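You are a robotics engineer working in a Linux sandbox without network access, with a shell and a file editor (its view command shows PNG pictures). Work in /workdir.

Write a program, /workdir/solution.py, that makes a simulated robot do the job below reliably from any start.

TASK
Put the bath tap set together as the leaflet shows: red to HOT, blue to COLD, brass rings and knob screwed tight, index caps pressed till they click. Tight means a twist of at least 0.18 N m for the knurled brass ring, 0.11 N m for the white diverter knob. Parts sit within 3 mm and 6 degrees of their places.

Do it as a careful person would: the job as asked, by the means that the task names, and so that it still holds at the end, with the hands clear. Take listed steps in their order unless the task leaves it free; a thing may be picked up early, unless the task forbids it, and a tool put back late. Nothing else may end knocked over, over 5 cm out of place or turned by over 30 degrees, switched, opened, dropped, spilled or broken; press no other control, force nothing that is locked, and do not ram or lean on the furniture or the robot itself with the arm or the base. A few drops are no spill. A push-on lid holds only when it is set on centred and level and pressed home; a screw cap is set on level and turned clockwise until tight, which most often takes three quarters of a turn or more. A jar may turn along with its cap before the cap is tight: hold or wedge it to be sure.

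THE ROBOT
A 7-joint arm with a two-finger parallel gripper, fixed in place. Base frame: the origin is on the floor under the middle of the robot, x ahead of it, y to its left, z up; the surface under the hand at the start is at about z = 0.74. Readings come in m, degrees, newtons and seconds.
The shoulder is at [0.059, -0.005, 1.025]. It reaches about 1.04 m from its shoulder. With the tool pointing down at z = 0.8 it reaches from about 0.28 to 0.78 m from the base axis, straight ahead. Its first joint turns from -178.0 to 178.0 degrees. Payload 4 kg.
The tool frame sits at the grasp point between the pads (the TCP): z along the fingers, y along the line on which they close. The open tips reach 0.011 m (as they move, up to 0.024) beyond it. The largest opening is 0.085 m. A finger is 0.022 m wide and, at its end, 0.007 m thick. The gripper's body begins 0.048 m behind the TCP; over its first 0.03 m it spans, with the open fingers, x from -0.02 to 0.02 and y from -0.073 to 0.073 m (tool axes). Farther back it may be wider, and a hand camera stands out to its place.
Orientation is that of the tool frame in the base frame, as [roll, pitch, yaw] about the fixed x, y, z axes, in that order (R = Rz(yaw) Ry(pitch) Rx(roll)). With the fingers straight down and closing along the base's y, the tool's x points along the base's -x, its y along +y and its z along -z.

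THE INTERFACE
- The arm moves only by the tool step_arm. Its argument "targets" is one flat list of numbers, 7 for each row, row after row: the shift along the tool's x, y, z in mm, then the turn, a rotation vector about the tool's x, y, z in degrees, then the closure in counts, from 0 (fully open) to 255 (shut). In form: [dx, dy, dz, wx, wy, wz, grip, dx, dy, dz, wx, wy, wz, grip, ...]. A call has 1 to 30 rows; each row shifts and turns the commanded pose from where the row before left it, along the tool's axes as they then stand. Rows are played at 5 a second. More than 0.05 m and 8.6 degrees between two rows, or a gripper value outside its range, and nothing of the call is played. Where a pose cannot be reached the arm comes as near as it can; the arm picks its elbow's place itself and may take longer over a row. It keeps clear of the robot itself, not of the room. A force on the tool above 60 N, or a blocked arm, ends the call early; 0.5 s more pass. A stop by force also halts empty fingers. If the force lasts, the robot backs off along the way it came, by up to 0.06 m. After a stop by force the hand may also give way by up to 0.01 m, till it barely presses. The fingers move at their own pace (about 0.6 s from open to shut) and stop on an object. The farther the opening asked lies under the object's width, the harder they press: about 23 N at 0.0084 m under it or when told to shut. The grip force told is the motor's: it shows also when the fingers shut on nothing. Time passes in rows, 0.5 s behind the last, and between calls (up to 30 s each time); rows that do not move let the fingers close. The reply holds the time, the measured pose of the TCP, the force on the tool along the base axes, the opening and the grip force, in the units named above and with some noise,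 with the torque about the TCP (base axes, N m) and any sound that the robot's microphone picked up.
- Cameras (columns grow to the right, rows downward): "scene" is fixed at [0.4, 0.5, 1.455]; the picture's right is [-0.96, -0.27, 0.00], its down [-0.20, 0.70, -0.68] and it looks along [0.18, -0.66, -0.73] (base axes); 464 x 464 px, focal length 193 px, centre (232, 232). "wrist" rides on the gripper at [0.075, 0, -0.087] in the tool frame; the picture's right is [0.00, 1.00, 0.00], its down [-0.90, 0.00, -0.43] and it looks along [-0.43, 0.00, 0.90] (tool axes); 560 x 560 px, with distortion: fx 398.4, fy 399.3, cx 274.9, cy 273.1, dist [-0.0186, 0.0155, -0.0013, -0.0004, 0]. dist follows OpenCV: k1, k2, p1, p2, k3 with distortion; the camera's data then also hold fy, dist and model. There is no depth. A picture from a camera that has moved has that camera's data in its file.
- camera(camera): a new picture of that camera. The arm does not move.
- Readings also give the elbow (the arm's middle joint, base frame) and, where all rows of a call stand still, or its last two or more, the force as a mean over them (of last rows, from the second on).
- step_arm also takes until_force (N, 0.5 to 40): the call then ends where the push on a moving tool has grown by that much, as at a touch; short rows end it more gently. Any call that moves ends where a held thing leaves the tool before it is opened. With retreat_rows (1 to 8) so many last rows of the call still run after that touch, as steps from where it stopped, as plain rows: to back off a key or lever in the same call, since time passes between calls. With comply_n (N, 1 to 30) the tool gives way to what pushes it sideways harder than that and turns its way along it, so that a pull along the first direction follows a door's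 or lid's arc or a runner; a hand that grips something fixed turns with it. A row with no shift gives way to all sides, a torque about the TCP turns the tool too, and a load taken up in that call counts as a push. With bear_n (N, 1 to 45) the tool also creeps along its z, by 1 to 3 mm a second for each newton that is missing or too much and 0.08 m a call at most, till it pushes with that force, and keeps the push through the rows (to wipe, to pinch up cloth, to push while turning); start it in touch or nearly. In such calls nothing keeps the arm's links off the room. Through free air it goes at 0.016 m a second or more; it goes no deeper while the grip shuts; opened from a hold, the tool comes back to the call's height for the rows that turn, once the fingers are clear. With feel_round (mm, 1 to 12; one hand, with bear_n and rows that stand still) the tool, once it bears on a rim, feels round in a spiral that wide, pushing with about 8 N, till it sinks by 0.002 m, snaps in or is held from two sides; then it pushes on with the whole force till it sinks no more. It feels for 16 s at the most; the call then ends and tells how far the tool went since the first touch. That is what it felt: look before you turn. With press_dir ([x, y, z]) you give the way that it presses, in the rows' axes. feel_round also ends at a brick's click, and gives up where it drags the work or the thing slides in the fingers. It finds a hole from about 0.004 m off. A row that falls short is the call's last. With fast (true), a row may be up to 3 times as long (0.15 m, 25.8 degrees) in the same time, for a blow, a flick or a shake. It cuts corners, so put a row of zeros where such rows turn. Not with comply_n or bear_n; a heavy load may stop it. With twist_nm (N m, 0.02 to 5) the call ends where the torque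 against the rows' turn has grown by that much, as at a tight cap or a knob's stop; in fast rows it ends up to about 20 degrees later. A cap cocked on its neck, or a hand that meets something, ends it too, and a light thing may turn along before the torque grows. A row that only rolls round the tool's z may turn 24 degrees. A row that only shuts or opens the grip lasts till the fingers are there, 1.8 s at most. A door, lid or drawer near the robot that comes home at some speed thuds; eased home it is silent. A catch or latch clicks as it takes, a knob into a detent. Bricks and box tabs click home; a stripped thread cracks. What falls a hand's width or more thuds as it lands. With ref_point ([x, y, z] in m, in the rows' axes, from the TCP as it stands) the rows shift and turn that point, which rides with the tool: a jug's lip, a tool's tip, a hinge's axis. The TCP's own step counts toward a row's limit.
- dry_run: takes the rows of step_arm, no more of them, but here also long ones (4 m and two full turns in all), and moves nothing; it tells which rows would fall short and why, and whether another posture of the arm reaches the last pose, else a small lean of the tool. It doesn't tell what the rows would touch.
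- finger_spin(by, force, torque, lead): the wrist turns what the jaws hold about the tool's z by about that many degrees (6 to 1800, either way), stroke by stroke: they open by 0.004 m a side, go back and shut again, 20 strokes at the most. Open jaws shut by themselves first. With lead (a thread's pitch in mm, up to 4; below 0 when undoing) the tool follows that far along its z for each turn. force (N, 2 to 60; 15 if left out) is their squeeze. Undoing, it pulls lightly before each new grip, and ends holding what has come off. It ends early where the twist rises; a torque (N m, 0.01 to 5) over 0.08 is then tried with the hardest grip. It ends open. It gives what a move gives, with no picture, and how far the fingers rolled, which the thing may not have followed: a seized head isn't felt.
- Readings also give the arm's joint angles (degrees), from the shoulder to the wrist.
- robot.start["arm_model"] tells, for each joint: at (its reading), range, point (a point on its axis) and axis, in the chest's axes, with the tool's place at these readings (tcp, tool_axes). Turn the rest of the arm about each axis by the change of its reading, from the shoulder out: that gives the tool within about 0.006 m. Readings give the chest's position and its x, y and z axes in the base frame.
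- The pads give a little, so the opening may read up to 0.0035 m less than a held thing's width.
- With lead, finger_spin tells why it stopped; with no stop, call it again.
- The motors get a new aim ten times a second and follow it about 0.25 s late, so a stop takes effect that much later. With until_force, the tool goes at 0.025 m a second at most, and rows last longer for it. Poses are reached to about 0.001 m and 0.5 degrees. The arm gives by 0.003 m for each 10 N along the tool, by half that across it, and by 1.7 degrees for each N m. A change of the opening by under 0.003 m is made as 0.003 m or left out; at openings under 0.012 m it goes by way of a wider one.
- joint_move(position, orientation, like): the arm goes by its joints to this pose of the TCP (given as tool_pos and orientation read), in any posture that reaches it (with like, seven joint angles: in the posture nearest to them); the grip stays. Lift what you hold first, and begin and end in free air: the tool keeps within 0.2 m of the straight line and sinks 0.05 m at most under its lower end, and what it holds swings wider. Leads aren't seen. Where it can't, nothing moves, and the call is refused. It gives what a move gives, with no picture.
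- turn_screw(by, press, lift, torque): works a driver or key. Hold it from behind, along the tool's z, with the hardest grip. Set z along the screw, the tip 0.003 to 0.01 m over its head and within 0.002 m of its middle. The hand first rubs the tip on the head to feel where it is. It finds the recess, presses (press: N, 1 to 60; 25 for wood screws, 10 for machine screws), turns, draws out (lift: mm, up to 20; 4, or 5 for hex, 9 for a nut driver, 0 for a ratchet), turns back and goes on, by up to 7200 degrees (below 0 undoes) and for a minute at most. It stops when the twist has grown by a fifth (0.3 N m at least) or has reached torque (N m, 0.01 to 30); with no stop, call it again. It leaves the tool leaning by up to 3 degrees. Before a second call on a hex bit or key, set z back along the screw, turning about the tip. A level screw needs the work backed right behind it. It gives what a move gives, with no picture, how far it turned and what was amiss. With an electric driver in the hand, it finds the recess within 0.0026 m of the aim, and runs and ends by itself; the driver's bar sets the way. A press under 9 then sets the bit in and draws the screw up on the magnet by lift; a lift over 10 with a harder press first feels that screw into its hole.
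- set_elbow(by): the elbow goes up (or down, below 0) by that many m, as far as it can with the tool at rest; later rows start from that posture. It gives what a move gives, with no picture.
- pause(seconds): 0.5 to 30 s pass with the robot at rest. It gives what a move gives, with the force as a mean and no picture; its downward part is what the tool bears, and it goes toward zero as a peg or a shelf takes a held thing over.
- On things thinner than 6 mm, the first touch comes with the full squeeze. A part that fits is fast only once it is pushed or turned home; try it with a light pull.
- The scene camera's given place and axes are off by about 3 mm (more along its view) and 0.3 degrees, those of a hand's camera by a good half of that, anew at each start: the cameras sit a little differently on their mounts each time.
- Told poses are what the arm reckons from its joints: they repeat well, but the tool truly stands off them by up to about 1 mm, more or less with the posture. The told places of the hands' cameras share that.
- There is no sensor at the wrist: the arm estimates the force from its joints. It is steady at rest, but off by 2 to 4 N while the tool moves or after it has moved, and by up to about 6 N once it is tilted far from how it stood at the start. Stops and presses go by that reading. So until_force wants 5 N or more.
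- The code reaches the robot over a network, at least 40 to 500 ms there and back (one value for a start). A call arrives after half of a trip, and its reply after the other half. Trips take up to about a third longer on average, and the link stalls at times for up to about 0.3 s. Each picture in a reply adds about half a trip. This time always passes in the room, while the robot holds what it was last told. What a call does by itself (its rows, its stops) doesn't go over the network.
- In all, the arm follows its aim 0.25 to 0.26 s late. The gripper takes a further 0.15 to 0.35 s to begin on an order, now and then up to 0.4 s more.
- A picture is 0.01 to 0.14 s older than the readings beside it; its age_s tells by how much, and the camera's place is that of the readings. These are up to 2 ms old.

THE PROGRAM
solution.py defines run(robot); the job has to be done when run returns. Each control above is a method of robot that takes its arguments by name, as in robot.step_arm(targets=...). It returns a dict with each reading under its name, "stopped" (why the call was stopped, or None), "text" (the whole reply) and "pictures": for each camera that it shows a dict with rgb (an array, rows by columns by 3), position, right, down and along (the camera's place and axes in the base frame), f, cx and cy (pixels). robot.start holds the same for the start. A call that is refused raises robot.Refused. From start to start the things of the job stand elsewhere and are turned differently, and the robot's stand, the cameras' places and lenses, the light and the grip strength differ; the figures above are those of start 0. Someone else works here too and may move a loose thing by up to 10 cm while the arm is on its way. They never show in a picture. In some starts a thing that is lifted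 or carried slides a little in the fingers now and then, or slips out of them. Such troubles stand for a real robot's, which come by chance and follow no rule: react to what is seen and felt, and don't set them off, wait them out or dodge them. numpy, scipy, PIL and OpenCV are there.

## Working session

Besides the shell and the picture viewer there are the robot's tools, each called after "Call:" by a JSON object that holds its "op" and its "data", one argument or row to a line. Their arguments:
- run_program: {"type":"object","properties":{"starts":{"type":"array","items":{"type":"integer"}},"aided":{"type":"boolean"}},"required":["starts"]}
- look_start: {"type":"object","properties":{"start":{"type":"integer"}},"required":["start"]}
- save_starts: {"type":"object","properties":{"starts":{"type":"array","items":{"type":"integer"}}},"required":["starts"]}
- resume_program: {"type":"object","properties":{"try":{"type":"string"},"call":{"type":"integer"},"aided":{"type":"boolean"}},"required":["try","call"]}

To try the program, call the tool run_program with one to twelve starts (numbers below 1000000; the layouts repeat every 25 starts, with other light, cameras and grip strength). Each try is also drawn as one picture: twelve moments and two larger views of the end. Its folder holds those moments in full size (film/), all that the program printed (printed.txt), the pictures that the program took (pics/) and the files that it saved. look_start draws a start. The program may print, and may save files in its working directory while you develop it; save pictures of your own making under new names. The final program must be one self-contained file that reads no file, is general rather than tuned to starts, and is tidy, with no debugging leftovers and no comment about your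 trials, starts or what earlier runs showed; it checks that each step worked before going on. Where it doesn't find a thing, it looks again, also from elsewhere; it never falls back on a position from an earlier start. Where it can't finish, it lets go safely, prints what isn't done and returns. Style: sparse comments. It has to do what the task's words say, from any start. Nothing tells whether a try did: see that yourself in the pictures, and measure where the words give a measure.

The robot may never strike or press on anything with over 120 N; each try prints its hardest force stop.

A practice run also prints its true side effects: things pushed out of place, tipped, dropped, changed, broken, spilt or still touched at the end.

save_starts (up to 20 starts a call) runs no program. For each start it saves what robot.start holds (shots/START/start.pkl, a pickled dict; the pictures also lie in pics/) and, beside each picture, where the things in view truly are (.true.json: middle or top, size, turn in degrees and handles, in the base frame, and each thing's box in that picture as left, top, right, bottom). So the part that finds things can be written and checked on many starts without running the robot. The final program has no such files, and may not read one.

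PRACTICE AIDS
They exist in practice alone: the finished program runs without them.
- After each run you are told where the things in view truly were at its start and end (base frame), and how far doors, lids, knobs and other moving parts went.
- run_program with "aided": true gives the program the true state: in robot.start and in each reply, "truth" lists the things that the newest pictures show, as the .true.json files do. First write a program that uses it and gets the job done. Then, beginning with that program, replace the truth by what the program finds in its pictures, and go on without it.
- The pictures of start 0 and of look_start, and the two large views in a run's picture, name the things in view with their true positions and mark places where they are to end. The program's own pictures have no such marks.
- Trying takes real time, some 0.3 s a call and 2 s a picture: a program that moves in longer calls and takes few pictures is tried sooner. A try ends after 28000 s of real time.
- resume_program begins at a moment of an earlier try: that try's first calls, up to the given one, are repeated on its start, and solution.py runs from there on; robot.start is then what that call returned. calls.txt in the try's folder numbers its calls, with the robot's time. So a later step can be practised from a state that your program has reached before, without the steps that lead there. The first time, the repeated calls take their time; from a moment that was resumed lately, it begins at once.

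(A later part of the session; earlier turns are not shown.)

```bash
cd /workdir && cat runs/015_start0/out.txt | head -150 && wc -l src/*.py
```

```text
   8.6 unwind None [-0.4 10.4 -1.5 84.8  0.3 84.7 -0.5]
  22.8 find_body True [650.2   2.9 750.0] t0.0 y-102.9
  44.6 find_body True [649.3   4.7 750.0] t0.0 y-102.8
  44.6 calibrate True 
  44.6 survey None mount [-0.0 -0.2  1.7  0.1 -0.3  0.1] body [650.5   4.6 750.0] t0.0 y-103.0 loose 12
  44.6 >fit_part red cartridge (HOT)
  71.0  locate red cartridge [748.3 164.8 788.0] tilt 0 c0.85 e0.78 
  71.0  plan c0.5 pitch 10 tip 46.6 lean 10 tilt 0
  83.9  grasp True w 7.9 miss [-0.1  0.2 -0.7]
  88.1  in_hand [-10.1   0.0  69.2] t169.9 y0.0 change [-0.5  0.0 -0.3 -0.0 -0.1  0.0]
  88.1  guide [667.0  77.6 750.0] t0.0 y-103.0 tip [ 0.0 -0.0] body [650.1   4.5 750.0] t0.0 y-103.0
  96.1    ! stopped in row 5: the force on the tool changed by as much as was asked; the commanded pos  z 902.4 F [-1.4 -2.8 -1.3]
 100.7    ! stopped in row 4: it sank and bears again, or is held from two sides; the commanded pose i  z 878.1 F [-0.6 -1.1  0.4]
 102.8  lower True foot [-0.4  0.2 58.2] rest 58.0 F [-6.2 -1.8 15.5]
 112.7  check [-74.9  -0.0  57.7] t0.1 y0.4 
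 112.7 >fit_part blue cartridge (COLD)
 120.8  locate blue cartridge [ 691.5 -162.6  788.0] tilt 0 c0.67 e0.84 
 120.8  plan c0.2 pitch 0 tip 46.5 lean 0 tilt 0
 133.9  grasp True w 7.9 miss [ 0.0  0.2 -0.3]
 137.9  in_hand [-0.5  0.5 70.5] t179.6 y-0.0 change [-0.6  0.5 -0.2 -0.0 -0.4  0.0]
 137.9  guide [634.0 -68.8 750.0] t0.0 y-103.0 tip [ 0.0 -0.0] body [650.9   4.3 750.0] t0.0 y-103.0
 143.4    ! stopped in row 6: the force on the tool changed by as much as was asked; the commanded pos  z 895.3 F [-0.2 -0.8 -5.3]
 147.9    ! stopped in row 4: it sank and bears again, or is held from two sides; the commanded pose i  z 878.9 F [-0.9 -1.8 -0.1]
 150.0  lower True foot [-0.1  0.9 58.3] rest 58.0 F [-5.6 -1.2 15.8]
 159.6  check [75.0 -0.1 58.3] t1.4 y0.3 
 162.1 end cpu 40
   83 src/a_geometry.py
  174 src/b_shapes.py
  141 src/c_arm.py
   85 src/d_things.py
  215 src/e_view.py
  344 src/f_world.py
  161 src/g_plan.py
  435 src/h_job.py
 1638 total
```

```bash
cd /workdir && cat src/h_job.py
```

```text
# ---------------------------------------------------------------- the job

class GiveUp(Exception):
    pass


class Job:
    def __init__(self, robot):
        self.robot, self.arm, self.lens = robot, Arm(robot), Lens()
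        self.world = None
        self.kind = self.held = None
        self.done = []

    # -- moving and looking

    def holding(self):
        """Whether the part is still between the fingers. If not, it is expected below them."""
        if self.kind and self.arm.width < self.width - 4.5 * MM:
            self.let_go(self.world.rest(self.kind, np.eye(3), self.arm.pose.p, self.world.level(self.arm.pose.p)))
        return self.kind is not None

    def let_go(self, lands=None):
        if lands:
            self.world.loose.insert(0, Sighting(self.kind, lands, []))
        self.kind = self.held = None
        self.arm.grip(min(self.width + PLAY, WIDEST))

    def travel(self, goal):
        arm = self.arm
        for attempt in range(3):
            load = self.held(self.kind.points) if self.kind else np.zeros((0, 3))
            if attempt == 2:
                arm.move(arm.pose.shifted(max(0.98 - arm.pose.p[2], 0) * UP))
                self.unwind(goal.shifted(max(0.98 - goal.p[2], 0) * UP))
            arm.move(*plan_route(self.world, arm, goal, load), rest=1)
            if self.kind and not self.holding():
                return False
            arm.raise_elbow()
            miss = arm.pose.offset(goal)
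            if np.linalg.norm(miss[:3]) < 5 * MM and np.linalg.norm(miss[3:]) < 0.05:
                return True
        return False

    def unwind(self, goal):
        try:
            if posture(goal) is not None:
                self.arm.unwind(goal)
        except self.robot.Refused:
            pass

    def rise(self, by, direction=UP):
        self.arm.move(self.arm.aim.shifted(by * direction), step=0.02)

    def picture(self):
        return View(self.robot.camera(camera="wrist")["pictures"]["wrist"], self.lens, self.arm.pose, self.arm.width)

    def look(self, point, distances, apart=(), **options):
        """A picture of the point, with the part in the hand left out."""
        if not self.kind:
            self.arm.opening = WIDEST
        pose = plan_view(self.world, point, self.width if self.kind else WIDEST, distances, apart, **options)
        if pose:
            self.travel(pose)
        view = self.picture()
        return view.without([(self.kind.shape.pieces, view.tool @ self.held)], 12) if self.kind else view

    def inspect(self, point, apart=()):
        """Close pictures of the point from two sides."""
        first = self.look(point, (0.21, 0.25, 0.3), apart)
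        return [first, self.look(point, (0.21, 0.25, 0.3), [*apart, first.pose.p])]

    def overview(self, point):
        return self.look(point, (0.44, 0.5), spins=(0,), aims=[(20, 0)])

    # -- finding things

    def find_board(self):
        for facing in (None, 0, 70, -70):
            if facing is not None:
                self.unwind(Pose(tool_axes(-UP, facing), heading(facing) * 0.4 + 1.15 * UP))
            board = find_board(View(self.robot.camera(camera="scene")["pictures"]["scene"], Lens()))
            if board:
                return board
        raise GiveUp("the green board was not found")

    def survey(self):
        world = self.world = World(self.find_board())
        facing = azimuth(world.board.p)
        self.unwind(Pose(tool_axes(-UP, facing), heading(facing) * 0.45 + 1.1 * UP))
        views = [self.overview(world.board([x, 0, 0])) for x in np.linspace(-0.34, 0.34, 5)]
        world.settle_board(views)
        if not world.find_body(views):
            self.find_body()
        world.map_clutter(views)
        for _ in range(3):
            middle = world.body([0, 0, 0.05])
            rolled = [self.look(middle, (0.25, 0.29, 0.33), spins=(spin, 0.8 * spin), aims=[(14, 0), (20, 0)])
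                      for spin in (125, 60, 0, -60, -125)]
            if world.find_body(rolled[-1:]) and world.calibrate(rolled):
                break
            self.find_body()
        else:
            raise GiveUp("the tap body could not be measured")
        for view in views:
            view.update()
        world.settle_board(views)
        world.map_clutter(views + rolled)
        world.observe(views)

    def find_body(self):
        world = self.world
        places = [world.board([x, y, 0]) for y in (0, -0.15, 0.15) for x in (0, -0.2, 0.2)]
        for place in ([world.body.p] if world.body else []) + places:
            if world.find_body([self.overview(place)]):
                return
        raise GiveUp("the tap body was not found")

    def search(self, kind, near):
        """Looks over the board, the body and the table round them until a part of that kind shows."""
        world = self.world

        def nearest_first(places):
            return sorted(places, key=lambda place: np.linalg.norm(place - near))
        board = [world.board([x, 0, 0]) for x in np.linspace(-0.34, 0.34, 5)]
        table = [world.board([x, y, 0]) for x in np.linspace(-0.5, 0.5, 6) for y in (-0.22, 0.22)]
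        looks = [partial(self.overview, place) for place in [near * [1, 1, 0] + BOARD_TOP * UP] + nearest_first(board)]
        looks += [partial(self.look, world.body([x, y, 0.02]), (0.25, 0.3), spins=(spin,))
                  for x, y, spin in ((0.05, 0, 90), (0, -0.06, 0), (-0.05, 0, -90))]
        looks += [partial(self.overview, place) for place in nearest_first(table) if 0.25 < np.hypot(*place[:2]) < 1.1]
        for look in looks:
            view = look()
            world.find_body([view])
            world.map_clutter([view])
            world.observe([view])
            if any(part.kind is kind for part in world.loose):
                return
        raise GiveUp(f"no {kind.name} was found")

    def locate(self, step):
        """A loose part for the step, measured just now."""
        world, tried = self.world, []
        seat = near = world.body([step.x, 0, 0])
        for _ in range(8):
            if not any(part.kind is step.kind for part in world.loose):
                self.search(step.kind, near)
            near = min((p.middle for p in world.loose if p.kind is step.kind), key=lambda p: np.linalg.norm(p - seat))
            views = self.inspect(near, [eye for point, eye in tried if np.linalg.norm(point - near) < 0.02][-2:])
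            tried += [(near, view.pose.p) for view in views]
            world.observe(views, near)
            for part in world.loose:
                if part.kind is step.kind and np.linalg.norm(part.middle - near) < 0.025 and part.edge > 0.5:
                    if all(Sighting(part.kind, part.pose, [view]).edge > 0.35 for view in views):
                        return part
        raise GiveUp(f"the {step.name} could not be measured")

    def check(self, step):
        """The step's part as two pictures show it on the body, in the body's frame, or None."""
        world, apart = self.world, []
        for _ in range(2):
            views = self.inspect(world.body([step.x, 0, step.home]) + step.kind.shape.high[2] * UP, apart)
            stack = [(step.kind.shape.pieces, world.body @ Pose(p=(step.x, 0, step.home)))]
            if not world.track_body([view.without(stack) for view in views]):
                self.find_body()
                continue
            seen = world.on_seat(step, views)
            if seen:
                return world.body.inv @ seen.pose
            apart = [view.pose.p for view in views]

    # -- picking and placing

    def grasp(self, kind, tool, width, held):
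        """Comes down on a part from a little way back and shuts the fingers on it."""
        arm = self.arm
        arm.opening = self.width = min(width + PLAY, WIDEST)
        if not self.travel(tool.shifted(-0.045 * tool.axis)):
            return False
        arm.move(tool.shifted(-4 * MM * tool.axis), until_force=8)
        if np.linalg.norm(arm.pose.p - tool.p) < 6 * MM:
            arm.settle(tool, until_force=8)
        if np.linalg.norm(arm.pose.p - tool.p) < 2.5 * MM:
            arm.grip(max(width - 0.01, 0))
            if abs(arm.width - width + MM) < 3.5 * MM:
                shift = (tool.p - arm.pose.p) @ tool.R
                self.kind, self.held, self.width = kind, held.shifted(shift * [1, 0, 1]), width
                return True
            arm.grip(self.width)
        self.rise(0.045, -tool.axis)
        return False

    def put_down(self, target):
        """Sets the held part down at a free place."""
        tool = target @ self.held.inv
        if self.travel(tool.shifted(0.025 * UP)):
            self.arm.move(tool, until_force=6)
        if self.holding():
            self.let_go(self.arm.pose @ self.held)
        self.rise(0.04)

    def fetch(self, step):
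        """Ends with a part held so that it can go on the body, after standing it up elsewhere if need be."""
        world = self.world
        for _ in range(10):
            part = self.locate(step)
            plan = direct = plan_move(world, part, [(0, world.body @ Pose(p=(step.x, 0, step.rest)))], 20)
            if not direct or direct.cost > 4:
                places = resting_places(world, part.kind, part.middle, part.tilt, part)
                plan = plan_move(world, part, places, limit=direct.cost - 2 if direct else 80) or direct
            if not plan:
                raise GiveUp(f"the hand can't get at the {step.name}")
            if self.grasp(part.kind, plan.pick, plan.width, plan.held):
                world.loose.remove(part)
                self.rise(0.02, -plan.pick.axis)
                if self.holding() and plan is direct:
                    return plan.target
                if self.holding():
                    self.put_down(plan.target)
        raise GiveUp(f"the {step.name} could not be picked up")

    def lay_aside(self):
        """Puts the held part back on the board the way it is held."""
        world, now = self.world, self.arm.pose @ self.held
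        spot = resting_places(world, self.kind, now.p, 0)[0][1].p
        self.put_down(world.rest(self.kind, now.R, spot, BOARD_TOP + MM))

    def take_aim(self, step, spin):
        """From beside the seat, measures the part in the hand and its guide. Gives the guide's frame, or None."""
        world = self.world
        for _ in range(4):
            hover = world.body @ Pose(spin, (step.x, 0, step.top + 0.018)) @ self.held.inv
            if not self.travel(hover.shifted(-unit(hover.R[:, 0] * [1, 1, 0]) * (self.kind.foot + 0.012))):
                return None
            view = self.picture()
            held = world.in_hand(self.kind, self.held, view)
            if held is None:
                return None
            self.held = held
            view = view.without([(self.kind.shape.pieces, view.tool @ held)], 5)
            before = world.body([step.x, 0, 0])
            if not (world.track_body([view]) or world.find_body([view])):
                self.find_body()
                if not self.holding():
                    return None
            elif np.linalg.norm(world.body([step.x, 0, 0]) - before) < 0.01:
                return world.guide(step, view)

    def lower(self, step, guide, spin):
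        """Slides the held part down its guide, feeling for the way where it catches. True once it is down."""
        arm, world = self.arm, self.world
        axis = guide if step.kind.follows_stem else world.body @ Pose(p=(step.x, 0, 0))

        def tool(frame, height):
            return Pose(axis.R @ spin, frame([0, 0, height])) @ self.held.inv

        def height():
            return world.body.local((arm.pose @ self.held).p)[2]
        above = tool(guide, step.top + 5 * MM)
        arm.move(above.shifted(0.012 * UP))
        arm.settle(above)
        path = [(step.threaded, tool(guide, step.threaded)), (step.rest + 7 * MM, tool(axis, step.rest + 7 * MM)),
                (step.rest, tool(axis, step.rest - 1.5 * MM))]
        path = [(z, pose) for z, pose in path if z <= step.threaded]
        stuck = np.inf
        while self.holding():
            arm.move(*[pose for z, pose in path if z < height() - 2 * MM] or [path[-1][1]], step=4 * MM, until_force=7)
            if self.holding() and height() > step.rest + 1.5 * MM:
                if height() > stuck - MM:
                    return False
                stuck = height()
                arm.bear(14, -axis.axis, 4, feel_round=4 if height() > step.threaded else 2)
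                arm.resync()
                aside = arm.pose.p - tool(guide if height() > step.rest + 7 * MM else axis, height()).p
                path = [(z, pose.shifted(aside)) for z, pose in path]
            if self.holding() and height() < step.rest + 1.5 * MM:
                if step.kind.push:
                    arm.bear(step.kind.push, -axis.axis, 6)
                return True
        return True

    def set_on(self, step, spin):
        """Puts the held part on its seat and lets go. False where it was lost on the way or is laid aside."""
        for _ in range(4):
            guide = self.take_aim(step, spin)
            if guide is None:
                break
            if self.lower(step, guide, spin):
                self.back_off()
                return True
            self.rise(step.top + 0.018 - self.world.body.local((self.arm.pose @ self.held).p)[2], self.world.body.axis)
        if self.holding():
            self.lay_aside()
        return False

    def back_off(self):
        """Eases off, opens the fingers and lifts them clear of the stems."""
        arm = self.arm
        if np.linalg.norm(arm.aim.p - arm.pose.p) > 1.5 * MM:
            arm.move(arm.pose)
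        if self.kind:
            self.let_go()
        clear = self.world.body.p[2] + 0.175 - arm.pose.p[2]
        self.rise(max(clear, 0.025), self.world.body.axis)

    # -- making things fast

    def regrip(self, step, pose):
        """The tool's pose for a straight grip on a part that sits on the body, with that grip."""
        kind, options = step.kind, []
        for part, grip in product(spun(kind, self.world.body @ Pose(turn(UP, azimuth(pose.R[:, 0])), pose.p)), grips(kind, 0)):
            tips = grip.pose([0, 0, tip_depth(grip.width)])[2]
            if tips > kind.tips - 0.8 * MM and abs(grip.pose.p[0]) < MM:
                options.append((effort(part @ grip.pose) + tips / MM, part @ grip.pose, grip))
        return min(options, key=lambda option: option[0])[1:]

    def screw(self, step, pose):
        """Turns the part on until it is tight. True where the twist has risen to the torque that is wanted."""
        arm, body = self.arm, self.world.body
        tool, grip = self.regrip(step, pose)
        arm.opening = grip.width + PLAY
        if not self.travel(tool.shifted(0.05 * body.axis)):
            return False
        tight, turned = False, 0
        while not tight and turned < 360 * ((step.rest - step.home) / MM / step.lead + 3):
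            sunk = min(turned / 360 * step.lead * MM, max(pose.p[2] - step.home, 0))
            arm.settle(tool.shifted(-sunk * body.axis), until_force=10)
            stopped = arm.spin(by=720, force=20, torque=step.torque, lead=step.lead)
            turned += 720
            tight = "torque asked" in (stopped or "")
            if stopped and not tight:
                break
        self.back_off()
        return tight

    def unscrew(self, step, pose):
        """Frees a part that has gone on askew."""
        tool, grip = self.regrip(step, pose)
        self.arm.opening = grip.width + PLAY
        if self.travel(tool.shifted(0.05 * self.world.body.axis)):
            self.arm.settle(tool, until_force=10)
            self.arm.spin(by=-360, force=20, lead=-step.lead)
            self.arm.grip(grip.width + PLAY)
            self.back_off()

    def reseat(self, step, pose):
        """Takes hold of a part that sits too high or turned, squares it and pushes it down."""
        body = self.world.body
        tool, grip = self.regrip(step, pose)
        if self.grasp(step.kind, tool, grip.width, grip.pose.inv):
            twist = wrap(azimuth(pose.R[:, 0]), step.kind.period) if step.kind.period else 0
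            self.arm.move(Pose(turn(body.axis, -twist) @ tool.R, tool.p))
            if pose.p[2] > step.rest + MM:
                self.arm.bear(25, -body.axis, 4, feel_round=3)
                self.arm.resync()
            self.back_off()

    def press(self, step, pose):
        """Presses on the part's top with the shut fingers until it clicks."""
        arm, world = self.arm, self.world
        top = world.body(pose.p + step.kind.shape.high[2] * UP)
        outward, beyond = world.board_edge(top)
        rocks = beyond > 0.015
        yaws = [azimuth(outward), azimuth(-outward)] if rocks else [azimuth(top - SHOULDER)]
        top = top + (4 * MM * rocks) * outward + tip_depth(0) * world.body.axis
        tool = min((Pose(tool_axes(-world.body.axis, yaw), top) for yaw in yaws), key=effort)
        arm.opening = 0
        clicks = arm.clicks
        if self.travel(tool.shifted(0.035 * UP)):
            arm.settle(tool.shifted(3 * MM * UP))
            arm.move(tool.shifted(-2 * MM * UP), step=2 * MM, until_force=6)
            for force in (18, 28, 37, 45):
                if arm.clicks == clicks:
                    arm.bear(force, tool.axis)
            if arm.clicks == clicks:
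                arm.move(arm.aim.shifted(2.5 * MM * tool.axis), step=0.5 * MM, rest=2)
            self.rise(0.05)
        return arm.clicks > clicks

    def make_fast(self, step, pose, clicks):
        """Brings a part that is on its guide home, checking each time. Gives its pose, or None if it has come off."""
        fast = False
        for _ in range(6):
            high = pose.p[2] - step.home
            square = not step.kind.period or abs(wrap(azimuth(pose.R[:, 0]), step.kind.period)) < 3
            if pose.p[2] > step.rest + 1.8 * MM or not square:
                self.reseat(step, pose)
            elif step.lead and fast and high > 2 * MM:
                self.unscrew(step, pose)
                fast = False
            elif step.lead and not fast:
                fast = self.screw(step, pose)
            elif not step.lead and step.home < step.rest and self.arm.clicks == clicks:
                self.press(step, pose)
            else:
                return pose
            pose = self.check(step)
            if pose is None:
                return None
        raise GiveUp(f"the {step.name} won't go home")

    def fit_part(self, step):
        world = self.world
        for _ in range(8):
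            target = self.fetch(step)
            clicks = self.arm.clicks
            self.set_on(step, turn(UP, azimuth((world.body.inv @ target).R[:, 0])))
            over_seat = np.linalg.norm(world.body.local(self.arm.pose.p)[:2] - (step.x, 0)) < 0.06
            pose = self.check(step) if over_seat else None
            pose = pose and self.make_fast(step, pose, clicks)
            if pose:
                world.loose = [s for s in world.loose if s.edge > 0 or s.kind is not step.kind]
                world.fitted.append(Fitted(step, step.kind, pose))
                return
        raise GiveUp(f"the {step.name} could not be put on")

    def assemble(self):
        self.survey()
        for steps in LEAFLET:
            for step in sorted(steps, key=lambda s: self.world.board_edge(self.world.body([s.x, 0, 0]))[1] > 0):
                self.fit_part(step)
                self.done.append(step)

    def finish(self):
        if self.holding():
            self.lay_aside()
        self.rise(max(1.0 - self.arm.pose.p[2], 0.02))


def run(robot):
    job = Job(robot)
    try:
        job.assemble()
    except (GiveUp, robot.Refused) as trouble:
        missing = [step.name for steps in LEAFLET for step in steps if step not in job.done]
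        print(f"Stopped: {trouble}. Not done: {', '.join(missing)}.")
    job.finish()
```

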